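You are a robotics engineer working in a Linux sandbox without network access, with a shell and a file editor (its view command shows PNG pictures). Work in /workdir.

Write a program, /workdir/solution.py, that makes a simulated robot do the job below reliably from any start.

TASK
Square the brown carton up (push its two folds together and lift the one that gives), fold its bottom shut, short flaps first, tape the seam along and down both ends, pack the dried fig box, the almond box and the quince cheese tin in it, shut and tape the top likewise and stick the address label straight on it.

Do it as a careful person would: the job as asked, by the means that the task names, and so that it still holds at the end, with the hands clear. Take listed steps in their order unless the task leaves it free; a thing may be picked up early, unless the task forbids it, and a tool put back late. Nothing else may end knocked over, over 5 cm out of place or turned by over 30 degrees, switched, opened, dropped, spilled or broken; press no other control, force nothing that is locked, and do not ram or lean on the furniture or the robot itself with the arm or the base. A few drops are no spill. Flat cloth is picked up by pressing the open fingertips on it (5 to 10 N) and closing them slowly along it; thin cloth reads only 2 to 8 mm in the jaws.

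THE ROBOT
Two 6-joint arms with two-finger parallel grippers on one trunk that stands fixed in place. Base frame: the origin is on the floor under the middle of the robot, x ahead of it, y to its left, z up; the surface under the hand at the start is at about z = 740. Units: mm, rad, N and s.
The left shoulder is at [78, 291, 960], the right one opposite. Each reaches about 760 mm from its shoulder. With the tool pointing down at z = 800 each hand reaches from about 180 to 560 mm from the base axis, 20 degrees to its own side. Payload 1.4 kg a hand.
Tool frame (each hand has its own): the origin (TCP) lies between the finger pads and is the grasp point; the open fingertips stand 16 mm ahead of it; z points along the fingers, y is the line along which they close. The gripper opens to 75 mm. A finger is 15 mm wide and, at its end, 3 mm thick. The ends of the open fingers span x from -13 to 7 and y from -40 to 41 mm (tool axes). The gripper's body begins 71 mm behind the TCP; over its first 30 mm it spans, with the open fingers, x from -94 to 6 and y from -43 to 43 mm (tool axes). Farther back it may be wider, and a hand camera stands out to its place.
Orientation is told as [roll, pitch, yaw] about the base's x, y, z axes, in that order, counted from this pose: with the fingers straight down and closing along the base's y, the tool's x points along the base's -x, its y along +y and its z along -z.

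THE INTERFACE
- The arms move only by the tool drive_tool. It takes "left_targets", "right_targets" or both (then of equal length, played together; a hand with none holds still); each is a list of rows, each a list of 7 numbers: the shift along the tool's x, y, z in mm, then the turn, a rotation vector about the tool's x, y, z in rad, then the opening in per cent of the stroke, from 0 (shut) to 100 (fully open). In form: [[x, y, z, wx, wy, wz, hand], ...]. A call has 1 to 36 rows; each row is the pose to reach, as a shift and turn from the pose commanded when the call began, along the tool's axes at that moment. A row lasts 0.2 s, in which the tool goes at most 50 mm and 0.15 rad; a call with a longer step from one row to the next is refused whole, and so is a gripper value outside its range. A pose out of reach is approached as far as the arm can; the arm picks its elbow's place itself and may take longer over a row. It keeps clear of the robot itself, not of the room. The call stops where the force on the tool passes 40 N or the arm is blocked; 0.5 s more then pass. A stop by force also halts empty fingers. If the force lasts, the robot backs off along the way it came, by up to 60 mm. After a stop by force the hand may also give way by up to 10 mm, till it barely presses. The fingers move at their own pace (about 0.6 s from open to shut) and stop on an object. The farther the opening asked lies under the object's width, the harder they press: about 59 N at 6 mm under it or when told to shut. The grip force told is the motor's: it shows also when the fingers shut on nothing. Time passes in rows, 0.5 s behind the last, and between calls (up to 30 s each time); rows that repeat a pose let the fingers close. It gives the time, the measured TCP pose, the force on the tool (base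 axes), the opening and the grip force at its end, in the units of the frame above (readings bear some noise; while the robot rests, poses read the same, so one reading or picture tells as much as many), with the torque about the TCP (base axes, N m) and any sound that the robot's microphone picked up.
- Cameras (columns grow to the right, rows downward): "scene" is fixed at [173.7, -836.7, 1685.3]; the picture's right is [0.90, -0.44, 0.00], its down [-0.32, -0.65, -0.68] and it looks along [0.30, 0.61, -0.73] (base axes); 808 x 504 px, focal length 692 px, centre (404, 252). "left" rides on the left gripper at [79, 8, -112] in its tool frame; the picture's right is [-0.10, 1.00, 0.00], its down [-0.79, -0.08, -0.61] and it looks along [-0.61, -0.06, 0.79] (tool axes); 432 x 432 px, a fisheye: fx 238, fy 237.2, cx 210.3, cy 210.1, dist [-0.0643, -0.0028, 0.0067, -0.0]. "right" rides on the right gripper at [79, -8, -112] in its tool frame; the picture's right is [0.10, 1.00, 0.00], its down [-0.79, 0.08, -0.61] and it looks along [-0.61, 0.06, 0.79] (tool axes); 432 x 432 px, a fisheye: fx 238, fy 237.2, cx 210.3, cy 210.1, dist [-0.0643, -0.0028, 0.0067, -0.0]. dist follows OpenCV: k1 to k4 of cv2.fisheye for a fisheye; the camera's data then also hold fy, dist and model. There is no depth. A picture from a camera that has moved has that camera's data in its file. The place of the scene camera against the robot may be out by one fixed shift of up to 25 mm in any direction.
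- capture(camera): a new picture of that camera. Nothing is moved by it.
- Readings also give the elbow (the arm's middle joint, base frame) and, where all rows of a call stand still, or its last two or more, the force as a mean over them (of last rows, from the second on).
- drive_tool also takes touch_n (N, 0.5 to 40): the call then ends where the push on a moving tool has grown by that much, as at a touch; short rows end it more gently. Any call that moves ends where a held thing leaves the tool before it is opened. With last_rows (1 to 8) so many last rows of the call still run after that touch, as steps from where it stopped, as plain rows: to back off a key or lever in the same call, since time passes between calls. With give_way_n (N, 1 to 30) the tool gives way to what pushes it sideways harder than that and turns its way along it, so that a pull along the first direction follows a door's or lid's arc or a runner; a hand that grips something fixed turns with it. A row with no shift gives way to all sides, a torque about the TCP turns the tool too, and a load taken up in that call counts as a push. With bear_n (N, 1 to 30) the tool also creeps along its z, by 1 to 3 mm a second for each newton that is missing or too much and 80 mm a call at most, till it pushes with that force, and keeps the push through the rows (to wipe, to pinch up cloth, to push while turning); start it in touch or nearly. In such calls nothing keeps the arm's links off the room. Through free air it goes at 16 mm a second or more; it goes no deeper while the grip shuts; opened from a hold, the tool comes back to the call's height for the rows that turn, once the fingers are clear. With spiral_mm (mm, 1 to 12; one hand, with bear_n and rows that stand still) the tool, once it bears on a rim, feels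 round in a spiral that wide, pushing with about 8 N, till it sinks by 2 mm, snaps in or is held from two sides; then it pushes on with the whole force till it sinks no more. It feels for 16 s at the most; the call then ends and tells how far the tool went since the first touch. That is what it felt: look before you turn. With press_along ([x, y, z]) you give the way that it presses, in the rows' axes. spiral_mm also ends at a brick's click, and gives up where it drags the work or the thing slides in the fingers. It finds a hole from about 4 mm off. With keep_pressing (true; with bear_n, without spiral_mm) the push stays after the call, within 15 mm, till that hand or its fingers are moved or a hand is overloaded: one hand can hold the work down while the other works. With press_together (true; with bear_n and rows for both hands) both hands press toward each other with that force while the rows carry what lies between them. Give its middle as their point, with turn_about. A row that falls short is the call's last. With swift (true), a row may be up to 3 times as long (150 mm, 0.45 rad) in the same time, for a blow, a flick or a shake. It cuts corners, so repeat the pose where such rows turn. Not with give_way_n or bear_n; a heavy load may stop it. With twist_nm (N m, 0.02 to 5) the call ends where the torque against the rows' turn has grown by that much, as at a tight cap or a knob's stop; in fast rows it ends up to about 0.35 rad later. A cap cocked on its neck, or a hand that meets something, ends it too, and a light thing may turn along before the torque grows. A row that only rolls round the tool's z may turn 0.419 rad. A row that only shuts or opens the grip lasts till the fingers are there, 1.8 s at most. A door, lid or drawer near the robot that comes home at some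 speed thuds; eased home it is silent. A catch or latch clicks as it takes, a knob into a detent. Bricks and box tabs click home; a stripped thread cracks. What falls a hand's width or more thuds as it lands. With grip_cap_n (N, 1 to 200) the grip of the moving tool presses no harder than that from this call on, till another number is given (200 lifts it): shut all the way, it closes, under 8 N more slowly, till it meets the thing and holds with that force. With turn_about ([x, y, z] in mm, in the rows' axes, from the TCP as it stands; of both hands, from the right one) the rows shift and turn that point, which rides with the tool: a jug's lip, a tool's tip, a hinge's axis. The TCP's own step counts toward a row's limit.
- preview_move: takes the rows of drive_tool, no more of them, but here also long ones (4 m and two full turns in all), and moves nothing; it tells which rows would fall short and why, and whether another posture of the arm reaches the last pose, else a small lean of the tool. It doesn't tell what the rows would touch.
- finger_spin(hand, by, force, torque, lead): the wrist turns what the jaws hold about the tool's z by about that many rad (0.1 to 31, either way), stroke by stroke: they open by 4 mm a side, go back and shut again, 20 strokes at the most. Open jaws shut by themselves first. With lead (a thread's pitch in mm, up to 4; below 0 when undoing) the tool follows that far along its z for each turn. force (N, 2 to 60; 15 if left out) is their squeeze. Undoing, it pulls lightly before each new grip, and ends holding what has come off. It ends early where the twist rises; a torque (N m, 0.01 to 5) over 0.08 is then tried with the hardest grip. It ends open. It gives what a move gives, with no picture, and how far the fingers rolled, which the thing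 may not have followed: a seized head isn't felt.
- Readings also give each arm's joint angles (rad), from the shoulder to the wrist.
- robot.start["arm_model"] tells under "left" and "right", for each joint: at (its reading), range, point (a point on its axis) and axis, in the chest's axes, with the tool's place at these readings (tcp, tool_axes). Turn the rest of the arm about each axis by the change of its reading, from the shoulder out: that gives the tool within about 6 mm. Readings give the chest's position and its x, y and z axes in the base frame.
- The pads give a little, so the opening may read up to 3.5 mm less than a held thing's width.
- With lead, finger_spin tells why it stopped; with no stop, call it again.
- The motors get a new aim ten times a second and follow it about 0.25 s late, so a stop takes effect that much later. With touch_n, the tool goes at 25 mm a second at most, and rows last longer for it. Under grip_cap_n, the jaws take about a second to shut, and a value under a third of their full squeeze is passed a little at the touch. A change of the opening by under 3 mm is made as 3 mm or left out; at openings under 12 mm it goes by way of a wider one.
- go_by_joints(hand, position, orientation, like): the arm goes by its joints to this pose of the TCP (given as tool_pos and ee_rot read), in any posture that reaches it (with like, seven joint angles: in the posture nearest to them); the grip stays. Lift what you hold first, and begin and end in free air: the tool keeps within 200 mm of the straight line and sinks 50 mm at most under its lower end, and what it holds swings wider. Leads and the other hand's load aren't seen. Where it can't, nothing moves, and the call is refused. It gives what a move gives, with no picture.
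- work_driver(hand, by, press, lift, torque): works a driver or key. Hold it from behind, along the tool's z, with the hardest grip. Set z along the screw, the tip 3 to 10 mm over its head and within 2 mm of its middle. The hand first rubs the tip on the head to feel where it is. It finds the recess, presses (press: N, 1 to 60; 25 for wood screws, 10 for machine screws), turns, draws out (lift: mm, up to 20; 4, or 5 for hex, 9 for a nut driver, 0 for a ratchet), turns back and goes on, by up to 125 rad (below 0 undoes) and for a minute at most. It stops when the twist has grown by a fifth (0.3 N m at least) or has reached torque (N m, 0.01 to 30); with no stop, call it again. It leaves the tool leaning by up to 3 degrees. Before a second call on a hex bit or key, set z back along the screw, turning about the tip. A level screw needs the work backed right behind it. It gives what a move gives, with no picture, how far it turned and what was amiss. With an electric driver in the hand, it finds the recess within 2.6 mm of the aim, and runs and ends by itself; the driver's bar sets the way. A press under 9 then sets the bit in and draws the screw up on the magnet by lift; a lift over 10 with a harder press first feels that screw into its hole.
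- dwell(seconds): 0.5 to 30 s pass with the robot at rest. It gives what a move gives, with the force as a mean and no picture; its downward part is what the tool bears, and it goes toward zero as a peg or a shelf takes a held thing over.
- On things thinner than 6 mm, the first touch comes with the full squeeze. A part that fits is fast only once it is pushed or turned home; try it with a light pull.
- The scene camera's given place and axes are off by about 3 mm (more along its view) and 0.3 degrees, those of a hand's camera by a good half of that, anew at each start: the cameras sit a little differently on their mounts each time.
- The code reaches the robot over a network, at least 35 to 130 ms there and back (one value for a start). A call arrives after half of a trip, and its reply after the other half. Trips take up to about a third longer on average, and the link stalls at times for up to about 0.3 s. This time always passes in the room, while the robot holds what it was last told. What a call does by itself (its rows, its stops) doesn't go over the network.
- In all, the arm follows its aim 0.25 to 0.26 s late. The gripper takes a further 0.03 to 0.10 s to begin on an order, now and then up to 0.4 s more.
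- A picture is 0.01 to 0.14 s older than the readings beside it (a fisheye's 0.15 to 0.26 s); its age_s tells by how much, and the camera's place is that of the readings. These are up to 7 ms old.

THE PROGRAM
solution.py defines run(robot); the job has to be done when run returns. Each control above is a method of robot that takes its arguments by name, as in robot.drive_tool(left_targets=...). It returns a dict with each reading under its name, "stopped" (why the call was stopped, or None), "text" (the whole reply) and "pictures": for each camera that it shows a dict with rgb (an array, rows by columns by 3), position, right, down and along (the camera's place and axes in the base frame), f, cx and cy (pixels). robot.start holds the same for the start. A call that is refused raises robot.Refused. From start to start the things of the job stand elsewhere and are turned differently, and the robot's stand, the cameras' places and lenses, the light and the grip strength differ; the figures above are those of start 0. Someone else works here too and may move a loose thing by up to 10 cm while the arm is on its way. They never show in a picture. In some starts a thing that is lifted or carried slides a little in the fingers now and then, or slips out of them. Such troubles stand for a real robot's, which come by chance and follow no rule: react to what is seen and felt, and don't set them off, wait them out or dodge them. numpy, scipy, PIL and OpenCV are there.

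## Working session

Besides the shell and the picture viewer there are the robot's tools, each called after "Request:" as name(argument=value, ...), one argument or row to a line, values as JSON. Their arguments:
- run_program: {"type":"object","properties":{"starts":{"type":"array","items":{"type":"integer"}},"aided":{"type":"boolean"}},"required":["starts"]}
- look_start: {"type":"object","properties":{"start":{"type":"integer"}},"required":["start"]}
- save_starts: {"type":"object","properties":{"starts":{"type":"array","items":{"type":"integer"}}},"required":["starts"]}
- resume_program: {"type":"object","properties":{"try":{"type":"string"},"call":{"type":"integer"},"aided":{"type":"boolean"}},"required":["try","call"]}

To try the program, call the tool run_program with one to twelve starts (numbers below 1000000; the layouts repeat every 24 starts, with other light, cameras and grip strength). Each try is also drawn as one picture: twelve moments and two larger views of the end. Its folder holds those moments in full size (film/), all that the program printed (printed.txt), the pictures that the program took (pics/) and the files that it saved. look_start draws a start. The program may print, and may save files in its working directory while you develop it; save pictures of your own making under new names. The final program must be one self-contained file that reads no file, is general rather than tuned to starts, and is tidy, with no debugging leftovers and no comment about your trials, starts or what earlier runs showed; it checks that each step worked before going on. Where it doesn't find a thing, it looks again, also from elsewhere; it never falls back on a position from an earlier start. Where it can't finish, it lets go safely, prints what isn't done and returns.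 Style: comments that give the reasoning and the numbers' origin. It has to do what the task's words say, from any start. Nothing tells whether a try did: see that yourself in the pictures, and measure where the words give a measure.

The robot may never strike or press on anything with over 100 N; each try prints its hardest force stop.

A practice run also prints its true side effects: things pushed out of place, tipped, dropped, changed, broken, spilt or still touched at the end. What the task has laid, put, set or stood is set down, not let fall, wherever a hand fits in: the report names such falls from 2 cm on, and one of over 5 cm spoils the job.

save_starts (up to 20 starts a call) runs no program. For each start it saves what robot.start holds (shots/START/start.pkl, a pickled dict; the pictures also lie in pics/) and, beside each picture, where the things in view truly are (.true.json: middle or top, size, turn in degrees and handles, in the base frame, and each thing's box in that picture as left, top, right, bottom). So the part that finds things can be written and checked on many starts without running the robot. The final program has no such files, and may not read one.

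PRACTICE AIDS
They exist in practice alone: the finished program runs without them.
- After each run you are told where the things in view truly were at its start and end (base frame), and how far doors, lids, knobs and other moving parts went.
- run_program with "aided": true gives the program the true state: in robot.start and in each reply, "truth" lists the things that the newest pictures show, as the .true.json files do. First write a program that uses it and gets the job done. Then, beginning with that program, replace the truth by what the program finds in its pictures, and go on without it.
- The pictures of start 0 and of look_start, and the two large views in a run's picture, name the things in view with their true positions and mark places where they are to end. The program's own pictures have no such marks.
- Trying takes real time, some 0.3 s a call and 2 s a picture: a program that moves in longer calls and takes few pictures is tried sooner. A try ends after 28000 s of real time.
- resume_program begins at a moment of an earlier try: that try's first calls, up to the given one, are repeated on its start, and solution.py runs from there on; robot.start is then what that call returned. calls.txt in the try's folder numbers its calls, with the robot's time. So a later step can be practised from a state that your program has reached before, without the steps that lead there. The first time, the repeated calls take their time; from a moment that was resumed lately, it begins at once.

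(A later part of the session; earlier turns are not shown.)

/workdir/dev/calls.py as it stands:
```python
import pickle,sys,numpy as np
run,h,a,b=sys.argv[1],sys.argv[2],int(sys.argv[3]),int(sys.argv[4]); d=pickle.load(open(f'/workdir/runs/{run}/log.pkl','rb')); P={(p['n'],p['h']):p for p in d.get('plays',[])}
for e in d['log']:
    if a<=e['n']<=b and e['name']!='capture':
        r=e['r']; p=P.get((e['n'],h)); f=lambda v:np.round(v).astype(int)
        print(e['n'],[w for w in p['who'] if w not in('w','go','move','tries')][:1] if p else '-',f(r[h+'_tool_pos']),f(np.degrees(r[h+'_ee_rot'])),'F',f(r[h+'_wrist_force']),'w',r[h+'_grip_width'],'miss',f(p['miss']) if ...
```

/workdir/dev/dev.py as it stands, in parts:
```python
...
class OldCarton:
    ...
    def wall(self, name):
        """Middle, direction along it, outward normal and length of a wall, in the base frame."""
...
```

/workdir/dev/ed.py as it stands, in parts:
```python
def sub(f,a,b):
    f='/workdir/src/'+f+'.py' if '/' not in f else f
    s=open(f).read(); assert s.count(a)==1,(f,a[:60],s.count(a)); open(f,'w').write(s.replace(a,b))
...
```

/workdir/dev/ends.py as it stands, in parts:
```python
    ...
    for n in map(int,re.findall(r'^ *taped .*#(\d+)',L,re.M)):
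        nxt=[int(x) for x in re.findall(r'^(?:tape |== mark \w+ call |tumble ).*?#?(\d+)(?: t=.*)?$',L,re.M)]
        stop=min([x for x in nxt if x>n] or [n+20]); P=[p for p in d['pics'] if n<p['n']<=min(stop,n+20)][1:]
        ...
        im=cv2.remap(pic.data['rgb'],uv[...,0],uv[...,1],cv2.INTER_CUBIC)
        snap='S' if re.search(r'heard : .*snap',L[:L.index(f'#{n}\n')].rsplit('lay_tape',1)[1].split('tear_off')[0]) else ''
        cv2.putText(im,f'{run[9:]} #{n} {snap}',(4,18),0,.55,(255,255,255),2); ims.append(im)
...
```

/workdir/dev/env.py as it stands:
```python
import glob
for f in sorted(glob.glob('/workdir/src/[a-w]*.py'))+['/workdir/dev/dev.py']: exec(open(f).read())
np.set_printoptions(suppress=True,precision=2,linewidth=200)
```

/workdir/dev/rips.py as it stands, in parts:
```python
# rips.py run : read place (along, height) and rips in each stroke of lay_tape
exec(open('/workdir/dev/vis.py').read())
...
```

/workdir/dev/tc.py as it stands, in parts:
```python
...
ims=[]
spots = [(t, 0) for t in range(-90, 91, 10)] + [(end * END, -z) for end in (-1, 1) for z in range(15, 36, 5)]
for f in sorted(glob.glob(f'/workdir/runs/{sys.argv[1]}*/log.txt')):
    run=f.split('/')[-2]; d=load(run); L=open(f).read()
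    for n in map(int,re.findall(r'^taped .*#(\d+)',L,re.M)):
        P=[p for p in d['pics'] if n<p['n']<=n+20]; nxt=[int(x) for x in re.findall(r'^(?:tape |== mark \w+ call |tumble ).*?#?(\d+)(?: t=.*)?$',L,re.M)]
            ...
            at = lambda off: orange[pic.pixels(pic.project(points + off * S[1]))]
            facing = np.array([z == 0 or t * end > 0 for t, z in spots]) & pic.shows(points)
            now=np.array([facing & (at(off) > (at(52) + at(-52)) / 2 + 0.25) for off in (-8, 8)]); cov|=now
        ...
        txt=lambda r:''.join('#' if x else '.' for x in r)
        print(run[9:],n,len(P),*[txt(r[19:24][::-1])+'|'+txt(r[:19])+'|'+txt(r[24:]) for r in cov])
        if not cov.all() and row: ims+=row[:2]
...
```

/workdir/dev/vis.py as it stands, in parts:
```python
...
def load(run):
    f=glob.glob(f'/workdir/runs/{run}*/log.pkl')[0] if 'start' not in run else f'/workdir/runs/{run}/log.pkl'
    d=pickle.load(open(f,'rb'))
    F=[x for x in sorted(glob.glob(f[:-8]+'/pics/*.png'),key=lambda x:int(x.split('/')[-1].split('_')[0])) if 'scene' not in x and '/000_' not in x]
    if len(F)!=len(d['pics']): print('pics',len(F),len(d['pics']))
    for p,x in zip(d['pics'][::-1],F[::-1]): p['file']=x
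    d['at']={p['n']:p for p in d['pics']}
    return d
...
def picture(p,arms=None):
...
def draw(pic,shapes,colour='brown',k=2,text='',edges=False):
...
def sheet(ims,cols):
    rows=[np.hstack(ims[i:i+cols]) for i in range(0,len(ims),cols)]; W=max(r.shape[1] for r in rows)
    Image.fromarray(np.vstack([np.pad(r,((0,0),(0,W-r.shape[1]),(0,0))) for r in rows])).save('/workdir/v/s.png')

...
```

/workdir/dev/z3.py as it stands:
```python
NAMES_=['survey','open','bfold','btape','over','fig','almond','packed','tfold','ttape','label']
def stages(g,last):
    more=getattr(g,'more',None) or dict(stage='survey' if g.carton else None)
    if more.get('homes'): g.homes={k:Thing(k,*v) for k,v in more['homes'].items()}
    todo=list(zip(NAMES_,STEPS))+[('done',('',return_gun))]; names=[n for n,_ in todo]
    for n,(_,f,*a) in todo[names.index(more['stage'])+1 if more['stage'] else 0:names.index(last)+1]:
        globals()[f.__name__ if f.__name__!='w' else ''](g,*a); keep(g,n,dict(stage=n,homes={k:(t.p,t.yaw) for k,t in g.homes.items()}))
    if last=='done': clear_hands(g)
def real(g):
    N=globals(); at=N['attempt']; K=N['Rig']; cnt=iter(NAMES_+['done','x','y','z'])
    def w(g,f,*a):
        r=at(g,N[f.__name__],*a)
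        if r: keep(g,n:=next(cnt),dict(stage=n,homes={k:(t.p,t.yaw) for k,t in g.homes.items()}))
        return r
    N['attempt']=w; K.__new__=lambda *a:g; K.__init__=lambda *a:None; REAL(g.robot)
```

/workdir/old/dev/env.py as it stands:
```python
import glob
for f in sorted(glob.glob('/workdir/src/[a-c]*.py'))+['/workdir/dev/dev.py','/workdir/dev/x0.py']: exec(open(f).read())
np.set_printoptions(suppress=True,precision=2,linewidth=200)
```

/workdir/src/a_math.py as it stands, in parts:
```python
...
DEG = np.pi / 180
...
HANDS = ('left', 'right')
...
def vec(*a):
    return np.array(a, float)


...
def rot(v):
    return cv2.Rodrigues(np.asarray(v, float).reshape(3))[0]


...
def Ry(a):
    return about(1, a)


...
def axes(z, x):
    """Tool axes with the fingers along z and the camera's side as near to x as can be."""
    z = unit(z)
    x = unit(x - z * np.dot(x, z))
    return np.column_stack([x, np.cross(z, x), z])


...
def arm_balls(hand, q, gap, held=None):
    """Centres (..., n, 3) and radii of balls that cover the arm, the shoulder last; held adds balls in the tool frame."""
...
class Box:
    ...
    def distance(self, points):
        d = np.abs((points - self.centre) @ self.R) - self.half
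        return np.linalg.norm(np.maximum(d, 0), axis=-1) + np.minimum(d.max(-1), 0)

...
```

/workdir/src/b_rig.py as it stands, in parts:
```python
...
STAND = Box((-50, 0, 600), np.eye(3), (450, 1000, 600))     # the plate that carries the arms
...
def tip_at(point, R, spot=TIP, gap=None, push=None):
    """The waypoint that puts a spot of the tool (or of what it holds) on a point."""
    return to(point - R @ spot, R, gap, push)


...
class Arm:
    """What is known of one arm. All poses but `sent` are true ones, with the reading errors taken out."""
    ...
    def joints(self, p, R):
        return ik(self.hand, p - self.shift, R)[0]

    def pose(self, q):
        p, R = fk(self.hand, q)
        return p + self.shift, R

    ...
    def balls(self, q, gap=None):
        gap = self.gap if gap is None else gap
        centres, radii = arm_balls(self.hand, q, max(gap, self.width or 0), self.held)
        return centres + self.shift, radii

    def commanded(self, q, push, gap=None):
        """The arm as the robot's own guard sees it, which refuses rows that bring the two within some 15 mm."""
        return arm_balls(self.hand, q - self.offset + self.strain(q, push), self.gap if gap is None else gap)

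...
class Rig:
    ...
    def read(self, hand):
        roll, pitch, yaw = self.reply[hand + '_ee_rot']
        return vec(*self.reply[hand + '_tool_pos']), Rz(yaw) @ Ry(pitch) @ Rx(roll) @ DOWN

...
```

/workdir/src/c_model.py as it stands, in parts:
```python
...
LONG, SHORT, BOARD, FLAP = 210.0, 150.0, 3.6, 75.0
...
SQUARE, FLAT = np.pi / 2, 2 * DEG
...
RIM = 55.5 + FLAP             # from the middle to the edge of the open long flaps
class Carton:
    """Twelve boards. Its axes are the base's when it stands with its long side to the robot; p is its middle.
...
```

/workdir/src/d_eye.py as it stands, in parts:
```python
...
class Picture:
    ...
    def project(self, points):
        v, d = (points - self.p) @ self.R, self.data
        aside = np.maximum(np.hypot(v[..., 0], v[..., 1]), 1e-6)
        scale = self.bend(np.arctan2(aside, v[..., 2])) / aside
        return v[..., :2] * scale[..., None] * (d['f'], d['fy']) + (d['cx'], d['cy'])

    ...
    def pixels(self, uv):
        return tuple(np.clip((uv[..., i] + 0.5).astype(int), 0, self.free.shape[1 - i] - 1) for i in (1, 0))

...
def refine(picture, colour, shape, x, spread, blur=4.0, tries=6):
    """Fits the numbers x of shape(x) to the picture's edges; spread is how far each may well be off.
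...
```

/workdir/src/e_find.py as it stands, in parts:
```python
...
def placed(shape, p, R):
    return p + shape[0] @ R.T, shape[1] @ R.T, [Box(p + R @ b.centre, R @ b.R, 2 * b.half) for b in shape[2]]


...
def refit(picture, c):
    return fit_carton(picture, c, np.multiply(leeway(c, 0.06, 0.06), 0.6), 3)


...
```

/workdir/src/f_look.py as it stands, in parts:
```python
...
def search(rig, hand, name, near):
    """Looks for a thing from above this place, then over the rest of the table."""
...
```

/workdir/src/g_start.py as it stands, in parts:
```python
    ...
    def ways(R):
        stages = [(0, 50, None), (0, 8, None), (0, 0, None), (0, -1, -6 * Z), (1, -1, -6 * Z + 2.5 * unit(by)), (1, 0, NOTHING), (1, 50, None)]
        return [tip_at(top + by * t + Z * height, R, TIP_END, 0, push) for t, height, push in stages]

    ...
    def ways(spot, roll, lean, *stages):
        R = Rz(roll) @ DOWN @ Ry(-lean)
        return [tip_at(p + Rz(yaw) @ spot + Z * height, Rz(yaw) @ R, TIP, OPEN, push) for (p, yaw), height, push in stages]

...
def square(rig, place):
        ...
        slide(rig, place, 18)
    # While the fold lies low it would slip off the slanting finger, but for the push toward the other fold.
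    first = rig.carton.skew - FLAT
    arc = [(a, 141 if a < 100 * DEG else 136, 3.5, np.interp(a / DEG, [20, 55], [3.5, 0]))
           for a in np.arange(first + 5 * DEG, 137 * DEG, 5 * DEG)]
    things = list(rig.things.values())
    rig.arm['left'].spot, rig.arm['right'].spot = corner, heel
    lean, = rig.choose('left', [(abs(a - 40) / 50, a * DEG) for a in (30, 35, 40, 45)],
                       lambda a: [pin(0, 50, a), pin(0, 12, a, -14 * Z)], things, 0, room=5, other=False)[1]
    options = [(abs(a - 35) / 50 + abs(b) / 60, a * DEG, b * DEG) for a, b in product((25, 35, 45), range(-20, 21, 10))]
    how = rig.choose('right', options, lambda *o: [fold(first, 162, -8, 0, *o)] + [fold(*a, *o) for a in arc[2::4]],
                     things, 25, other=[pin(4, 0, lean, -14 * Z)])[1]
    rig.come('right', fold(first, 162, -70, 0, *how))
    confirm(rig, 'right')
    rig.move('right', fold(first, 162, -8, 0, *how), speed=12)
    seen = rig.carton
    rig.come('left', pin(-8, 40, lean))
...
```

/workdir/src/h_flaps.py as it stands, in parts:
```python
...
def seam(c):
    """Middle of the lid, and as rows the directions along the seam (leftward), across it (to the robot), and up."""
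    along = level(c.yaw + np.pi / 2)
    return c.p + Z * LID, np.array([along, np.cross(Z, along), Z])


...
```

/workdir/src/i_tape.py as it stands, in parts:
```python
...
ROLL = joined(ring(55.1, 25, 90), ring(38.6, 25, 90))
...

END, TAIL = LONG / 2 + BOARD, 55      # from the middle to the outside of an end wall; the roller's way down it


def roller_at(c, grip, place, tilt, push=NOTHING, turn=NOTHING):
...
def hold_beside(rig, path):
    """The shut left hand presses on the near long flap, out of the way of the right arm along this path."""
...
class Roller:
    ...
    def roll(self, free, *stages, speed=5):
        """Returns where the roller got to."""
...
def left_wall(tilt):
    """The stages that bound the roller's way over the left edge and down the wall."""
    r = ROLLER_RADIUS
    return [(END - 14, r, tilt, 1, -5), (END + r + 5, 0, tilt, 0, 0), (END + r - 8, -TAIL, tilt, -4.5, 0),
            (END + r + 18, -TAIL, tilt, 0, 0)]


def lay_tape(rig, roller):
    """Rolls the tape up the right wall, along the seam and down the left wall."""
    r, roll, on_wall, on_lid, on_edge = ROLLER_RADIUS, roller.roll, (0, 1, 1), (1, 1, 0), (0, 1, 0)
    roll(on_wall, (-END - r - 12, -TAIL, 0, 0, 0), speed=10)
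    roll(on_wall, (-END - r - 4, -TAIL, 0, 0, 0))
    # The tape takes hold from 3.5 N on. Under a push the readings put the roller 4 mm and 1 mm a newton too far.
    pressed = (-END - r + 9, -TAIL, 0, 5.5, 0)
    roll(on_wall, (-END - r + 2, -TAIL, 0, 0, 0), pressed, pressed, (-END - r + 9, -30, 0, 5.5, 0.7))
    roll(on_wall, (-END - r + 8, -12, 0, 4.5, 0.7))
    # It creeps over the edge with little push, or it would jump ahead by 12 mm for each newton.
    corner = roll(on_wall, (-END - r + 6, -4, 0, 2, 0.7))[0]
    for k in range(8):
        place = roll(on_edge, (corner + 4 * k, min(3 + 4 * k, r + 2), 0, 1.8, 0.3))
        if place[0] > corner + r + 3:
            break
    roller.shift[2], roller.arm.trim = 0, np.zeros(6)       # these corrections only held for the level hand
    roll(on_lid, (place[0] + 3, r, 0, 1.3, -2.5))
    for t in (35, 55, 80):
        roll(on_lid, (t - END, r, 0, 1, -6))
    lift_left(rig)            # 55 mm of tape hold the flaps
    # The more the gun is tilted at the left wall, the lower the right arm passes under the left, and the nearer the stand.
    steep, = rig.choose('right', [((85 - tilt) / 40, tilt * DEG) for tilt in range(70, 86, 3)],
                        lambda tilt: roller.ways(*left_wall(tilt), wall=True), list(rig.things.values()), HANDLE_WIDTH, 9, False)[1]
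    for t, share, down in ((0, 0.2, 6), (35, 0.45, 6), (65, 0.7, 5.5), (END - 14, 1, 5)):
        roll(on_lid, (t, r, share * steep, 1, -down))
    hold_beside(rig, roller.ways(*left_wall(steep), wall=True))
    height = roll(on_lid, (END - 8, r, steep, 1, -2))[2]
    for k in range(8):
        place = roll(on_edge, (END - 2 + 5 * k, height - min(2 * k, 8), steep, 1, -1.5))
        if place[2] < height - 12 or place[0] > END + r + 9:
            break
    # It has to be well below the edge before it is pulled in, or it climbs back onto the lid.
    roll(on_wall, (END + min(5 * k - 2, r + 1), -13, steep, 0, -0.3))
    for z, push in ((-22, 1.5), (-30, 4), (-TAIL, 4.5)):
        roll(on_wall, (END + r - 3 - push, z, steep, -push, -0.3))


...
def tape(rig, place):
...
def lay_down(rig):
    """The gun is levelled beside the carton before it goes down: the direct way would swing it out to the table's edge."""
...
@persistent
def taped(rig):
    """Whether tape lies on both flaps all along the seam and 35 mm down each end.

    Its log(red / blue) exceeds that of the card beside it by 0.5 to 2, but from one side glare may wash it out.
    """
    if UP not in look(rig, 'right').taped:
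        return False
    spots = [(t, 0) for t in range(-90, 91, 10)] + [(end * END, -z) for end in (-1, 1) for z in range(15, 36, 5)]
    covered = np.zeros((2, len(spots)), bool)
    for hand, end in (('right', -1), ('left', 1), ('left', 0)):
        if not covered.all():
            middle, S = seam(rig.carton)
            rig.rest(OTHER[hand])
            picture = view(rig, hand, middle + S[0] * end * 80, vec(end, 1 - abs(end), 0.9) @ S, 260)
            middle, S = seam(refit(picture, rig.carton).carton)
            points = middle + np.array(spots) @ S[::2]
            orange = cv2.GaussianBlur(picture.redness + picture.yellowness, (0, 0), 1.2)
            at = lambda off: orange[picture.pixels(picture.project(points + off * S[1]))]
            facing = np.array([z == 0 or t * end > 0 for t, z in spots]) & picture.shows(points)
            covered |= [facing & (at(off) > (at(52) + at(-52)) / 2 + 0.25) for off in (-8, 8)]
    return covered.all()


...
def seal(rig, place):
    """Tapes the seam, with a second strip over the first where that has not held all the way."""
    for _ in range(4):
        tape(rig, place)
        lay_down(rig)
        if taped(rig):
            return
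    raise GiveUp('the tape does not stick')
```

```bash
cd /workdir && grep -n "plays" dev/dev.py dev/z3.py | head -5; cat > /tmp/b.py <<'E'
exec(open('/workdir/dev/vis.py').read())
for run in ('087_start78','087_start75','087_start83','087_start92','087_start89','080_start13','086_start85'):
  d=pickle.load(open(f'/workdir/runs/{run}/log.pkl','rb')); R={e['n']:e['r'] for e in d['log']}
  for h in HANDS:
   out=[]
   for p in d['plays']:
    if p['h']==h:
        q=p['sent']; c,r=arm_balls(h,q,0); g=STAND.distance(c)-r; k=np.argmin(g[:-2]); t=[v[:40] for kk,v in R.get(p['n'],{}).items() if 'out of reach' in kk]
        out.append((not t,round(g[k],1),p['n'],p['who'][-1:],np.round(q/DEG),k-len(r),np.round(c[k]),t))
   for o in sorted(out,key=lambda o:o[:2])[:4 if run[-2:] in('78','13') else 1]: print(run,h,*o[1:])
E
python3 /tmp/b.py; python3 dev/calls.py 087_start78 left 105 112; python3 dev/calls.py 087_start78 left 143 152
```

```text
dev/dev.py:239:                a=g.arm[h]; LOG.setdefault('plays',[]).append(dict(n=g.robot.n,h=h,who=who,sent=ik(h,*a.sent)[0],read=ik(h,*g.read(h))[0],sense=a.sense.copy(),trim=a.trim.copy(),push=a.push.copy(),load=a.load,miss=g.miss(h),width=a.width))
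087_start78 left -12.4 127 ['tries'] [ 73.  57.  84.  23. 128. -21.] -12 [ 191. -133.  917.] []
087_start78 left -11.2 109 ['tries'] [ 73.  57.  83.  23. 128. -20.] -12 [ 193. -135.  917.] []
087_start78 left -8.1 145 ['tries'] [ 72.  60.  82.  27. 119. -19.] -12 [ 203. -132.  899.] []
087_start78 left -0.1 125 ['come'] [ 73.  53.  81.  30. 128. -22.] -20 [ 201. -148.  918.] []
087_start78 right 19.3 704 ['tear_off'] [ 67.  82.  54. -45. 149. -90.] -9 [229. 105. 918.] []
087_start78 right 22.5 786 ['tear_off'] [ 67.  82.  53. -44. 148. -89.] -9 [233. 105. 917.] []
087_start78 right 24.4 868 ['tear_off'] [ 67.  83.  52. -43. 149. -90.] -9 [235. 106. 917.] []
087_start78 right 27.2 951 ['tear_off'] [ 66.  83.  52. -43. 148. -90.] -9 [238. 104. 917.] []
087_start75 left -4.7 158 ['tries'] [ 70.  54.  93.  23. 118. -24.] -12 [206. -99. 905.] []
087_start75 right 22.8 721 ['tear_off'] [ 67.  83.  53. -43. 146. -89.] -9 [234. 104. 913.] []
087_start83 left -3.3 126 ['tries'] [ 68.  50. 105.   7. 121. -32.] -12 [208. -61. 895.] []
087_start83 right 18.2 682 ['tear_off'] [ 67.  87.  40. -38. 156. -84.] -5 [169. -38. 974.] []
087_start92 left -7.0 135 ['tries'] [ 71.  58.  86.  22. 124. -21.] -12 [ 204. -120.  896.] []
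087_start92 right 10.0 696 ['tear_off'] [ 69.  84.  48. -47. 154. -90.] -9 [220. 116. 917.] []
087_start89 left -1.6 122 ['tries'] [ 69.  54.  93.  22. 118. -21.] -12 [209. -98. 905.] []
087_start89 right 18.6 680 ['tear_off'] [ 68.  85.  48. -45. 151. -90.] -9 [230. 112. 914.] []
080_start13 left 4.9 205 ['tries'] [ 61.  48. 120. -10. 105. -61.] -11 [217.  14. 908.] []
080_start13 left 8.5 145 ['tries'] [ 61.  49. 119.  -9. 104. -61.] -11 [221.  13. 908.] []
080_start13 left 9.7 185 ['tries'] [ 61.  49. 119.  -9. 104. -61.] -11 [222.  13. 908.] []
080_start13 left 10.3 203 ['square'] [ 63.  42. 120. -18. 112. -61.] -12 [220. -10. 910.] []
080_start13 right -37.2 137 ['tries'] [-16.  12. 152.   9.  68.  17.] -14 [ 157. -274.  883.] []
080_start13 right -27.3 177 ['tries'] [-17.   7. 160.  -2.  72.  37.] -14 [ 168. -240.  880.] []
080_start13 right -27.3 217 ['tries'] [-17.   7. 161.  -2.  71.  37.] -14 [ 168. -240.  880.] []
080_start13 right -27.2 197 ['tries'] [-17.   7. 161.  -2.  72.  37.] -14 [ 168. -239.  880.] []
086_start85 left -3.1 114 ['square'] [ 72.  64.  76.  27. 124. -24.] -12 [ 208. -144.  890.] []
086_start85 right 37.8 74 ['put'] [-31.  27. 118.  33.  88. -55.] -14 [ 228. -524.  902.] []
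105 - [310 329 990] [ 0 -3  1] F [ 0  0 -1] w 74.9 miss  
106 ['travel'] [ 306 -110  800] [ 40  -4 -90] F [0 4 3] w 0.0 miss [-1 -1  1] 
107 ['settle'] [ 307 -111  801] [ 40  -4 -90] F [ 0 -2  0] w 0.0 miss [ 1 -3  2] 
109 ['square'] [ 305 -109  760] [ 40  -4 -89] F [0 0 2] w 0.0 miss [0 2 0] 
110 - [ 304 -109  755] [ 41  -4 -89] F [0 2 6] w 0.0 miss  
111 ['back_off'] [328 -97 781] [ 40  -3 -89] F [-1 -1 -2] w 0.0 miss [-12  11 -25] 
112 - [328 -97 781] [ 40  -3 -89] F [ 0 -1 -2] w 0.0 miss  
144 ['square'] [ 307 -111  761] [ 36  -4 -89] F [1 0 2] w 0.0 miss [1 1 0] 
145 ['square'] [ 305 -111  755] [ 35  -4 -89] F [0 0 9] w 0.0 miss [-1  1  0] 
146 ['square'] [ 313 -110  762] [ 36  -4 -88] F [-2  3  1] w 0.0 miss [ 1  0 -2] 
147 ['settle'] [ 313 -111  761] [ 36  -4 -89] F [-1  0  1] w 0.0 miss [ 1  0 -2] 
148 ['square'] [ 321 -108  762] [ 35  -4 -89] F [-2  2  1] w 0.0 miss [-2  2 -2] 
149 ['square'] [ 318 -110  756] [ 35  -4 -89] F [ 0  0 16] w 0.0 miss [-1  1  0] 
150 - [ 318 -110  756] [ 35  -4 -89] F [ 0  0 16] w 0.0 miss  
151 - [ 318 -110  756] [ 35  -4 -89] F [ 0 -1 15] w 0.0 miss  
152 - [ 318 -110  756] [ 36  -4 -89] F [-1  0 16] w 0.0 miss  
```

```bash
cd /workdir && cat > /tmp/b.py <<'E'
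exec(open('/workdir/dev/vis.py').read())
corner=vec(-3, 2.5, 16)
for f in sorted(glob.glob('/workdir/runs/08[57]*/log.txt')):
  run=f.split('/')[-2]; d=pickle.load(open(f[:-3]+'pkl','rb')); R={e['n']:e['r'] for e in d['log']}
  P=[p for p in d['plays'] if p['h']=='left' and 'square' in p['who']][:4]
  pic=[p for p in d['pics'] if p['cam']=='left' and p['n']<=P[0]['n']][-1]; A=Arm('left'); A.__dict__.update(pic['arm']); c=Carton(**pic['prior']); A.spot=corner
  B=c.R@Ry(SQUARE); p=c.wall('near')[0] + B @ vec(0, LONG / 2, BOARD / 2)
  def pin(ahead,height,lean): return tip_at(p + B @ vec(ahead - RIM, -120, height), B @ axes(vec(np.sin(lean), 0, -np.cos(lean)), Y), corner, 0)
  out=[]
  for lean in (40,35):
    w=pin(0,12,lean*DEG); q=A.joints(w[0],w[1]); C,r=A.balls(q,0); out.append((STAND.distance(C-A.shift)-r)[:-2].min())
    w=pin(-8,-1,lean*DEG); q=A.joints(w[0],w[1]); C,r=A.commanded(q,-7*Z,0); out.append((STAND.distance(C)-r)[:-2].min())
  print(run,np.round(c.p[:2]),np.round(out))
E
python3 /tmp/b.py; cat src/k_pack.py
```

```text
085_start48 [491. -81.] [34. 22. 50. 35.]
085_start49 [383. -78.] [-56. -68. -47. -58.]
085_start50 [485. -73.] [-11. -21.  -3. -13.]
085_start52 [350. -82.] [-63. -78. -55. -68.]
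085_start53 [ 537. -122.] [ 8. -6. 13. -1.]


# ---------------------------------------------------------------- the goods

# Where each is set down: across and along the carton, and the hand's tilt, which keeps it off the far wall. The tin
# stays 50 mm from the end, under the short flap's sweep. For the near ones the hand just fits in, with its outer
# finger at the near wall and the wrist's motor at the far flap's edge.
PLACES = {'fig': (37, -18, 20 * DEG), 'almond': (-20, -53, 2.5 * DEG), 'tin': (-20, 29, 2.5 * DEG)}
# Hand and camera are 203 mm long and only fit in, with 9 mm to spare, when leaning and this far off the middle.
PITCH, OFF_MIDDLE = 18 * DEG, 31


def packing_grip(name):
    return grip_on(GOODS[name], PITCH, 0 if name == 'tin' else OFF_MIDDLE + PLACES[name][1] * SIDE[OWNER[name]])


def stow(rig, name):
    """Sets the held one of the goods on the carton's floor."""
    hand, size, (across, along, tilt) = OWNER[name], GOODS[name], PLACES[name]
    arm = rig.arm[hand]

    def way(height, aside=0):
        c = rig.carton
        # Above the rim, where the arm is at its longest, the hand leans toward the robot.
        R = c.R @ Ry(-np.interp(height, [45, 130], [tilt, 8 * DEG])) @ Rz(-SIDE[hand] * SQUARE)
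        low = size[1] / 2 * abs(np.sin(tilt)) + size[2] / 2 * np.cos(tilt)
        p = c.place(np.interp(height, [45, 130], [across, 5]), along + aside * np.sign(along), 2 * BOARD - LID + low + height)
        return to(p + R @ arm.grip[0], R @ arm.grip[1])

    rig.come(hand, way(200))
    measure_grip(rig, hand)
    if has_slid(arm, packing_grip(name)):
        raise Retry(f'the {name} slides in the hand')
    confirm(rig, hand)
    rig.move(hand, way(175), way(130), way(85), speed=12)
    for aside in (0, 7):      # if it meets a neighbour on the way down, it is tried again nearer to the carton's end
        rig.move(hand, way(45, aside), speed=8, hold=1)
        rig.settle(hand)
        rig.check_grip(hand, name)
        rig.move(hand, way(22, aside), speed=7, hold=1)
        if rig.miss(hand)[2] < 7:
            break
    rig.move(hand, way(4 if across > 0 else 7, aside), speed=7, hold=1)
    rig.check_grip(hand, name)
    way_out = [way(45, aside), way(130), way(175)]
    rig.things[name] = rig.things[name].at(rig.carton.place(across, along, -30), rig.carton.yaw + SQUARE)
    arm.empty()
    rig.move(hand, to(gap=size[1] + 7), hold=3)
    rig.move(hand, *way_out, speed=12, hold=1)


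def in_carton(rig, name):
    """Whether a thing that slipped out of the hand in or over the carton shows in it.

    The boxes show by 4 square cm of their colour. In the shade the tin looks like card, so it takes its rim.
    """
    c, hand, kind = rig.carton, OWNER[name], KINDS[name]
    if rig.arm[hand].holding or norm((rig.things[name].p - c.p)[:2]) > 150:
        return False
    picture = view(rig, hand, c.p, vec(0.2, 0.55 * SIDE[hand], 1), 260)
    if name == 'tin':
        p = c.place(0, 0, 2 * BOARD - LID + GOODS[name][2] / 2)
        rim = lambda x: placed(kind.shape, p + x[:3], rot(x[3:]))
        return any(refine(picture, 'brown', rim, (x, y, 0, 0, 0, 0), (6, 6, 4, 0.1, 0.1, 0.01)).share > 0.68
                   for x, y, _ in sweep(picture, 'brown', rim(np.zeros(6)), p, 80, 0, 5))
    spots = np.array([c.place(x, y, -12) for x, y in product(range(-65, 66, 5), range(-95, 96, 5))])
    return picture.mask(kind.colour)[picture.pixels(picture.project(spots))].sum() > 16


@persistent
def pack(rig, name, place):
    """Packs one of the goods, with the carton at this place."""
    hand, grip = OWNER[name], packing_grip(name)
    if not in_carton(rig, name):
        if has_slid(rig.arm[hand], grip) or not stands_at(rig.carton, place, 20):
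            put_back(rig, hand)
        shift_open(rig, place, 20)
        if not rig.arm[hand].holding:
            set_aside(rig, name, rig.carton.boxes())
            rig.things[name], = rig.choose(hand, [(0, t) for t in both_ends(rig.things[name])], lambda t: down_to(t, grip),
                                           rig.room([name]), OPEN, other=False)[1]
            take(rig, hand, name, grip)
        stow(rig, name)
    del rig.things[name]
    look(rig, hand)Traceback (most recent call last):
  File "/tmp/b.py", line 6, in <module>
    pic=[p for p in d['pics'] if p['cam']=='left' and p['n']<=P[0]['n']][-1]; A=Arm('left'); A.__dict__.update(pic['arm']); c=Carton(**pic['prior']); A.spot=corner
                                                                                                                              ~~~~~~^^^^^^^^^^^^^^^^
TypeError: __main__.Carton() argument after ** must be a mapping, not NoneType
```

```bash
cd /workdir && sed -i "s/and 'square' in p\['who'\]\]\[:4\]/and 'square' in p['who'] and 'drag' not in p['who'] and p['push'][2]<-6 and p['width'] is None and abs(p['push'][2]+10)>1][:4]\n  if not P: continue/; s/08\[57\]/08[67]/" /tmp/b.py && python3 /tmp/b.py
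```

```text
086_start73 [ 454. -118.] [  4. -16.  16.  -1.]
086_start74 [ 460. -123.] [  9. -12.  21.   1.]
086_start77 [ 497. -126.] [29. 10. 45. 24.]
086_start85 [ 463. -189.] [ 13. -10.  26.   3.]
087_start75 [ 462. -142.] [ -1. -20.  14.  -6.]
087_start78 [ 470. -160.] [  5. -15.  17.  -1.]
087_start82 [ 465. -188.] [11. -7. 26.  6.]
087_start83 [ 467. -119.] [12. -9. 27.  6.]
087_start84 [ 459. -170.] [12. -8. 24.  5.]
087_start89 [ 451. -133.] [ -6. -23.   7.  -7.]
087_start90 [ 465. -121.] [14. -6. 30.  8.]
087_start91 [ 463. -114.] [ 9. -8. 22.  7.]
087_start92 [ 463. -135.] [  9. -14.  21.   1.]
087_start93 [ 467. -117.] [19.  3. 35. 16.]
087_start94 [ 461. -139.] [11. -9. 23.  5.]
087_start95 [ 462. -118.] [  5. -12.  17.   3.]
```

```bash
cd /workdir && cp -r src old/src_087 && cat > /tmp/e.py <<'E'
exec(open('dev/ed.py').read())
sub('g_start',"lambda a: [pin(0, 50, a), pin(0, 12, a, -14 * Z)]","lambda a: [pin(-8, 50, a), pin(-8, 12, a, -14 * Z)]")
sub('i_tape',"""    for t in (35, 55, 80):
        roll(on_lid, (t - END, r, 0, 1, -6))
""","""    for t in (35, 55, 80):
        roll(on_lid, (t - END, r, 0, 1, -PRESS))
""")
sub('i_tape',"""    for t, share, down in ((0, 0.2, 6), (35, 0.45, 6), (65, 0.7, 5.5), (END - 14, 1, 5)):
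        roll(on_lid, (t, r, share * steep, 1, -down))
    hold_beside(rig, roller.ways(*left_wall(steep), wall=True))
    height = roll(on_lid, (END - 8, r, steep, 1, -2))[2]
""","""    for t, share in ((0, 0.2), (35, 0.45), (65, 0.7), (END - 16, 1)):
        roll(on_lid, (t, r, share * steep, 1, -PRESS))
    hold_beside(rig, roller.ways(*left_wall(steep), wall=True))
    # Tape that is left loose for some 35 mm tears there, so it is pressed right up to the edge.
    roll(on_lid, (END - 7, r, steep, 1, -PRESS))
    height = roll(on_lid, (END - 7, r, steep, 1, -2))[2]
""")
sub('i_tape',"for z, push in ((-22, 1.5), (-30, 4), (-TAIL, 4.5)):","for z, push in ((-22, 1.5), (-30, 4), (-45, 5), (-TAIL, 5)):")
sub('i_tape',"(END + r - 8, -TAIL, tilt, -4.5, 0)","(END + r - 8, -TAIL, tilt, -5, 0)")
sub('i_tape',"""END, TAIL = LONG / 2 + BOARD, 55      # from the middle to the outside of an end wall; the roller's way down it
""","""END, TAIL = LONG / 2 + BOARD, 55      # from the middle to the outside of an end wall; the roller's way down it
PRESS = 6.5                           # N on the lid: the tape takes hold from 3.5 N on, and the arm's play costs up to 1.5
""")
sub('i_tape',"    # The tape takes hold from 3.5 N on. Under a push","    # Under a push")
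sub('i_tape',"def taped(rig):","def taped(rig, tail):")
sub('i_tape',"all along the seam and 35 mm down each end.","all along the seam and `tail` mm down each end.")
sub('i_tape',"[(t, 0) for t in range(-90, 91, 10)] + [(end * END, -z) for end in (-1, 1) for z in range(15, 36, 5)]","[(t, 0) for t in range(-96, 97, 12)] + [(end * END, -z) for end in (-1, 1) for z in range(15, tail + 1, 5)]")
sub('i_tape',"""    for _ in range(4):
        tape(rig, place)
        lay_down(rig)
        if taped(rig):""","""    for tail in (50, 35, 35, 35):
        tape(rig, place)
        lay_down(rig)
        if taped(rig, tail):""")
E
python3 /tmp/e.py; cat dev/ed.py
sed -i 's/^spots = .*/spots = [(t, 0) for t in range(-96, 97, 12)] + [(end * END, -z) for end in (-1, 1) for z in range(15, 51, 5)]/; s/txt(r\[19:24\]\[::-1\])/txt(r[17:25][::-1])/; s/txt(r\[:19\])/txt(r[:17])/; s/txt(r\[24:\])/txt(r[25:])/' dev/tc.py; export OMP_NUM_THREADS=1; for r in 087 085; do python3 dev/tc.py $r | grep '\.' ; done
```

```text
def sub(f,a,b):
    f='/workdir/src/'+f+'.py' if '/' not in f else f
    s=open(f).read(); assert s.count(a)==1,(f,a[:60],s.count(a)); open(f,'w').write(s.replace(a,b))
def between(f,a,b,new):
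    f='/workdir/src/'+f+'.py' if '/' not in f else f
    s=open(f).read(); assert s.count(a)==1,(f,a,s.count(a)); i=s.index(a); j=s.index(b,i) if b else len(s); open(f,'w').write(s[:i]+new+s[j:])
75 736 0 ........|.................|........ ........|.................|........
78 719 3 ########|###############..|######## ########|##############...|########
78 801 3 ########|###############..|######## ########|##############...|########
78 883 3 ########|###############..|######## ########|##############...|########
78 966 3 ########|###############..|######## ########|##############...|########
90 705 3 ...#####|#################|######## ......##|#################|########
93 357 2 ########|#################|######.. ########|#################|######..
48 355 3 ########|##############...|######## ########|###############..|########
48 773 3 ########|#################|##...... ########|#################|##......
48 856 3 ########|#################|##.....# ########|#################|##......
50 426 3 ..######|##############..#|######## ..######|###############..|########
50 521 3 ..######|###############..|######## ..######|###############..|########
52 707 3 ########|#################|##...... ########|#################|##......
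56 349 3 ########|###############.#|######## ########|###############..|########
61 750 3 ########|#################|##...... ########|#################|##......
62 343 3 ########|###############..|######## ########|###############..|########
64 394 3 ########|#################|........ ########|#################|........
```

```bash
cd /workdir && export OMP_NUM_THREADS=1 && cat > /tmp/e.py <<'E'
exec(open('dev/ed.py').read())
sub('i_tape',"facing = np.array([z == 0 or t * end > 0 for t, z in spots])","facing = np.array([t * end > (-75 if z == 0 else 0) for t, z in spots])")
sub('/workdir/dev/tc.py',"[z == 0 or t * end > 0 for t, z in spots]","[t * end > (-75 if z == 0 else 0) for t, z in spots]")
E
python3 /tmp/e.py; for r in 087 085 081; do python3 dev/tc.py $r | grep '\.' | grep -vE '^(78|48|50)'; done
```

```text
75 404 2 ########|################.|######## ########|################.|########
75 736 0 ........|.................|........ ........|.................|........
82 330 2 ########|###############..|######## ########|################.|########
83 364 2 ########|###############..|######## ########|###############..|########
83 697 2 ########|###############..|######## ########|###############..|########
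84 367 2 ########|###############..|######## ########|###############..|########
84 710 2 ########|###############.#|######## ########|###############..|########
89 367 2 ########|###############..|######## ########|################.|########
90 361 2 ########|###############..|######## ########|###############..|########
90 705 3 ...#####|#################|######## ......##|#################|########
93 357 2 ########|#################|######.. ########|###############.#|######..
93 698 2 ########|###############..|######## ########|###############..|########
94 340 2 ########|###############..|######## ########|###############..|########
94 680 2 ########|###############..|######## ########|###############..|########
95 352 2 ########|###############..|######## ########|###############..|########
95 677 2 ########|###############..|######## ########|###############..|########
49 386 2 ########|#################|######## ########|###############..|########
52 366 2 ########|###############..|######## ########|###############..|########
52 707 3 ########|#################|##...... ########|#################|##......
52 792 2 ########|###############..|######## ########|###############..|########
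53 380 2 ########|###############..|######## ########|################.|########
53 719 2 ########|###############..|######## ########|#################|########
55 327 2 ########|###############..|######## ########|###############..|########
55 656 2 ########|###############..|######## ########|###############.#|########
56 349 3 ########|###############..|######## ########|###############..|########
56 434 2 ########|###############..|######## ########|###############..|########
56 797 2 ########|###############..|######## ########|###############..|########
61 412 2 ########|###############..|######## ########|###############..|########
61 750 3 ########|#################|##...... ########|#################|##......
61 834 2 ########|###############.#|######## ########|###############..|########
62 343 3 ########|###############..|######## ########|###############..|########
62 426 2 ########|###############..|######## ########|###############..|########
62 758 2 ########|###############..|######## ########|################.|########
63 357 2 ########|###############..|######## ########|###############..|########
63 695 2 ########|###############..|######## ########|#################|########
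64 394 3 ########|#################|........ ########|#################|........
64 477 2 ########|###############..|######## ########|###############..|########
64 840 2 ########|###############.#|######## ########|###############..|########
26 512 3 ...#####|#################|######## ......##|#################|########
26 974 2 ########|###############..|######## ########|###############..|########
27 361 2 ########|###############..|######## ########|###############..|########
27 716 2 ########|###############..|######## ########|###############..|########
30 341 2 ########|###############..|######## ########|#################|########
30 688 2 ########|###############.#|######## ########|#################|########
34 341 2 ########|###############..|######## ########|###############..|########
34 692 2 ########|###############..|######## ########|###############..|########
35 339 2 ########|###############..|######## ########|###############..|########
35 711 2 ########|###############..|######## ########|###############..|########
36 382 2 ########|###############..|######## ########|###############..|########
36 725 2 ########|###############..|######## ########|###############..|########
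37 375 2 ########|###############..|######## ########|###############..|########
37 737 2 ########|###############..|######## ########|###############..|########
45 332 2 ########|###############..|######## ########|################.|########
45 734 2 ########|###############..|######## ########|###############..|########
46 343 2 ########|###############..|######## ########|###############..|########
46 690 2 ########|###############..|######## ########|###############..|########
47 347 2 ########|###############..|######## ########|################.|########
47 705 2 ########|###############..|######## ########|###############..|########
```

```bash
cd /workdir && export OMP_NUM_THREADS=1 && cat > /tmp/t.py <<'E'
exec(open('/workdir/dev/vis.py').read())
np.set_printoptions(linewidth=200)
for f in sorted(glob.glob(f'/workdir/runs/08[57]*/log.txt')):
    run=f.split('/')[-2]; d=load(run); L=open(f).read()
    for n in map(int,re.findall(r'^taped .*#(\d+)',L,re.M)):
        nxt=[int(x) for x in re.findall(r'^(?:tape |== mark \w+ call |tumble ).*?#?(\d+)(?: t=.*)?$',L,re.M)]
        stop=min([x for x in nxt if x>n] or [n+20]); P=[p for p in d['pics'] if n<p['n']<=min(stop,n+20) and p['cam']=='left']
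        out=[]
        for k,p in enumerate(P):
            pic=picture(p); c=refit(pic,Carton(**p['prior'])).carton; middle,S=seam(c)
            points = middle + np.outer((60,84,96) if k==0 else (-96,0,84,96),S[0])
            im=cv2.GaussianBlur(np.log(pic.data['rgb']+8.),(0,0),1.2)
            at = lambda off: im[pic.pixels(pic.project(points + off * S[1]))]
            D=[at(s*8)-at(s*45) for s in(-1,1)]
            o=np.min([x[:,0]-x[:,2] for x in D],0); r=np.min([x[:,0] for x in D],0); m=np.min([np.maximum((x[:,0]-x[:,2])/.25,x[:,0]/.1) for x in D],0)
            out.append(f'o{np.round(o*100).astype(int)} r{np.round(r*100).astype(int)} {m[-1]:.1f}')
        snap='S' if re.search(r'heard : .*snap',L[:L.index(f'#{n}\n')].rsplit('lay_tape',1)[1].split('tear_off')[0]) else ' '
        if out and (snap=='S' or len(P)>1 or m[-1]<1.6): print(run[9:],n,snap,*out)
E
python3 /tmp/t.py
```

```text
48 355 S o[11 -3  0] r[ 8 -1 -4] -0.0 o[104  94  -2   1] r[ 5  7  0 -6] 0.0
48 439   o[16 21 21] r[ 8 12 12] 1.2
48 773   o[ 6 15 15] r[16 14 15] 1.5 o[52 56 79 89] r[4 4 6 5] 3.6
48 856   o[ 6 17 18] r[13 11 13] 1.3 o[50 61 83 89] r[6 2 5 5] 3.6
48 938   o[ 4 16 17] r[15 12 12] 1.2
49 386   o[36 22 17] r[ 5  9 11] 1.1
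49 724   o[26 33 35] r[8 8 7] 1.4
50 426 S o[ 0 -1  2] r[10 -1 -2] 0.1 o[111 113  -1   1] r[ 3  5 -5 -3] 0.0
50 521   o[26 -1  3] r[ 6 -2 -8] 0.1 o[109 112  -2  -1] r[ 4  6  0 -3] 0.0
52 366   o[1 8 7] r[13 15 16] 1.6
52 707   o[-12  -1   3] r[19 17 17] 1.7 o[ 71  76 108 114] r[6 4 6 6] 4.5
52 792   o[-11  -1   3] r[20 16 16] 1.6
53 380   o[26 20 19] r[ 6  9 12] 1.2
53 719   o[22 21 23] r[11 11 11] 1.2
55 327   o[24 23 21] r[ 9 12 14] 1.4
55 656   o[21 23 22] r[10 11 11] 1.1
56 349 S o[ 2 -1  1] r[ 8 -4 -3] 0.0 o[55 91 -2 -2] r[ 5  7 -1 -5] 0.0
56 434   o[ 7 11 12] r[10 10 11] 1.1
56 797   o[4 8 8] r[15 14 15] 1.5
61 412   o[14 15 17] r[10 14 16] 1.6
61 750   o[ 8 17 20] r[12 11 11] 1.2 o[ 76  79  99 104] r[3 5 8 7] 4.2
61 834   o[ 7 16 13] r[13 12 12] 1.2
62 343 S o[22 -2  0] r[ 9  1 -2] 0.0 o[68 73 -1  1] r[ 5  5  0 -3] 0.0
62 426   o[22 20 19] r[ 8 12 12] 1.2
62 758   o[21 20 19] r[12 11 14] 1.4
63 357   o[24 15 15] r[ 5  9 13] 1.3
63 695   o[27 21 20] r[10 10 11] 1.2
64 394   o[18 19 18] r[9 9 9] 0.9 o[90 93 81 85] r[5 4 7 6] 3.4
64 477   o[17 16 15] r[10 11 12] 1.2
64 840   o[ 3 12 16] r[13 11 11] 1.1
75 404   o[45 24 19] r[ 7 11 12] 1.2
75 806   o[53 39 29] r[ 8 10 11] 1.2
78 390   o[25 17 16] r[ 7 11 14] 1.4
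78 719 S o[23 -1 -2] r[11  0  1] 0.1 o[79 83 -3 -1] r[4 1 1 1] 0.1
78 801 S o[22 -2 -1] r[11  1 -1] -0.0 o[80 84 -3 -1] r[4 1 1 1] 0.1
78 883 S o[20 -1 -2] r[12  1  1] 0.1 o[78 83 -3 -1] r[5 1 1 1] 0.1
78 966 S o[21 -2 -1] r[12  0  0] 0.0 o[78 83 -3  0] r[6 1 1 1] 0.1
82 330   o[35 21 19] r[ 6 10 12] 1.2
82 673   o[41 33 26] r[ 7  7 11] 1.3
83 364   o[-17 -10  -6] r[14 11 11] 1.1
83 697   o[-19 -11  -8] r[18 16 15] 1.5
84 367   o[-8  1  4] r[13 14 15] 1.5
84 710   o[-13  -1  -2] r[16 14 13] 1.3
89 367   o[29 20 17] r[ 7 10 12] 1.2
89 695   o[25 29 27] r[11 11 11] 1.1
90 361   o[27 22 21] r[ 7 12 13] 1.3
90 705   o[19 25 25] r[11 11 13] 1.3
92 376   o[66 38 28] r[ 3  9 12] 1.2
93 357   o[22 25 26] r[ 8 10  9] 1.0
93 698   o[ 4 13 14] r[15 14 14] 1.4
94 340   o[-4  4  8] r[15 17 16] 1.6
94 680   o[-13  -2   4] r[17 15 14] 1.4
95 352   o[-5  3  9] r[13 14 14] 1.4
95 677 S o[-14  -7   0] r[16 12  0] 0.0
```

```bash
cd /workdir && export OMP_NUM_THREADS=1 && sed -n '/^def refine/,/^def /p' src/d_eye.py && cat > /tmp/m.py <<'E'
exec(open('/workdir/dev/vis.py').read())
for run in ('087_start75','087_start92','085_start57'):
    d=load(run); L=open(f'/workdir/runs/{run}/log.txt').read()
    for a in map(int,re.findall(r'lay_tape .*?#(\d+)\n',L)):
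        p_=[p for p in d['pics'] if p['n']<=a and p['cam']=='right'][-1]; pic=picture(p_); arm=pic.arm if hasattr(pic,'arm') else None
        arm=Arm('right'); arm.__dict__.update(p_['arm']); place,turn=arm.grip
        p, R = arm.pose(pic.reading + arm.offset)
        def seen(x):
            own = R @ rot(vec(0, x[3], 0)) @ turn.T
            return placed(ROLL, p + R @ x[:3] - own @ place, own)
        print(run,a)
        t0=time.time()
        for slide,piv in [(s,0) for s in (0, -12, 12, -24, 24)]+[(s,k) for s in (0,-15,15) for k in (-.2,.2)]:
            f=refine(pic,'brown',lambda x:seen(x+vec(0,0,0,piv)),(slide,0,0,0),(6, 1.5, 3, 0.08), 12)
            if f.share>.55: print('  ',slide,piv,np.round(f.x[:3]),round((f.x[3]+piv)/DEG,1),round(f.share,2),f.matched,round(f.score,1))
        print(time.time()-t0)
        if a==689: sheet([draw(pic,[seen(np.zeros(4))],edges=True)],1)
E
python3 /tmp/m.py
```

```text
def refine(picture, colour, shape, x, spread, blur=4.0, tries=6):
    """Fits the numbers x of shape(x) to the picture's edges; spread is how far each may well be off.

    Returns them with their covariance, the length of edge that was matched, and its share of all that should show.
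    """
    x, spread, rng = np.array(x, float), np.asarray(spread, float), np.random.default_rng(0)
    moved = np.zeros(len(x))
    for blurs, count in ((np.geomspace(blur, 0.9, 7), tries), ((1.2, 0.9, 0.7, 0.7), 1)):
        points, tangents, solids = shape(x + moved * spread)
        seen = visible(picture, colour, points, tangents, solids)
        uv, normal, weight = picture.trace(points[seen], tangents[seen])
        slope = np.stack([picture.project(shape(x + (moved + e) * spread)[0][seen]) - uv
                          for e in np.eye(len(x)) * 0.01], -1) * 100
        pull = np.einsum('ni,nik->nk', normal, slope)
        # The boards' double edges can be mistaken for each other, so several nearby guesses are followed down.
        stiffness = np.maximum(np.sqrt((pull ** 2 * weight[:, None]).sum(0) / max(weight.sum(), 1)), 1e-9)
        steps = rng.normal(size=(count, len(x))) * np.minimum(0.6, blur / 2 / stiffness) * (np.arange(count) > 0)[:, None]
        for width in blurs:
            across, miss = picture.misses(colour, uv + np.einsum('nik,ck->cni', slope, steps), normal)
            match = weight * np.exp(-miss / (2 * width ** 2))
            trust = match / (8 * width ** 2)              # neighbouring points do not err independently
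            normals = np.einsum('cn,nj,nk->cjk', trust, pull, pull, optimize=True) + np.eye(len(x))
            steps = steps + np.linalg.solve(normals, ((trust * across) @ pull - moved - steps)[..., None])[..., 0]
        best = np.argmax(match.sum(1) / 8 - ((moved + steps) ** 2).sum(1) / 2)
        moved = moved + steps[best]
    matched = float(weight @ (miss[best] < 1.5))
    return Fit(x + moved * spread, np.linalg.inv(normals[best]) * np.outer(spread, spread), matched,
               matched / max(weight.sum(), 1))


class Fit:
    def __init__(self, x, covariance, matched, share):
        self.x, self.covariance, self.matched, self.share = x, covariance, matched, share
        self.score = matched * (1 - 0.3 / max(share, 1e-3))      # three edge points in ten match by chance
087_start75 356
   0 0 [-1. -1. -2.] -0.6 0.98 105.0 72.9
   -12 0 [-1. -1. -2.] -0.7 0.99 106.0 73.9
   12 0 [-1. -1. -2.] -0.5 0.98 105.0 72.9
   0 -0.2 [-1. -1. -3.] -0.9 0.98 107.0 74.3
0.06469440460205078
087_start75 689
   0 -0.2 [-2. -0.  7.] -15.1 0.91 115.0 77.2
   15 -0.2 [-1.  0.  4.] -17.5 0.67 81.0 44.7
0.06843018531799316
087_start75 757
   0 0 [-3. -0. -1.] -0.7 1.0 109.0 76.3
   -12 0 [-3. -0. -1.] -0.8 1.0 109.0 76.3
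   12 0 [-3. -0. -1.] -0.7 0.99 108.0 75.3
   0 -0.2 [-3. -0. -1.] -1.0 0.98 110.0 76.4
0.06473827362060547
087_start92 329
   0 0 [2. 0. 4.] -4.3 0.97 104.0 71.9
   12 0 [2. 0. 4.] -4.2 0.97 102.0 70.5
   0 -0.2 [2. 0. 4.] -4.8 0.98 105.0 72.9
   15 -0.2 [ 2.  1. -1.] -8.7 0.68 71.0 39.5
0.05987143516540527
087_start92 662
   0 0 [-1.  0.  2.] -0.8 0.97 106.0 73.3
   12 0 [-1.  0.  2.] -0.8 0.97 104.0 71.9
   0 -0.2 [-1.  0.  1.] -1.3 0.96 103.0 70.9
   -15 -0.2 [-2.  1. -1.] -4.4 0.69 76.0 43.0
0.05978274345397949
085_start57 308
   0 0 [2. 0. 1.] -0.9 0.94 98.0 66.8
   12 0 [2. 0. 1.] -0.8 0.93 98.0 66.5
   0 -0.2 [2. 0. 0.] -1.4 0.94 97.0 66.1
0.061815500259399414
```

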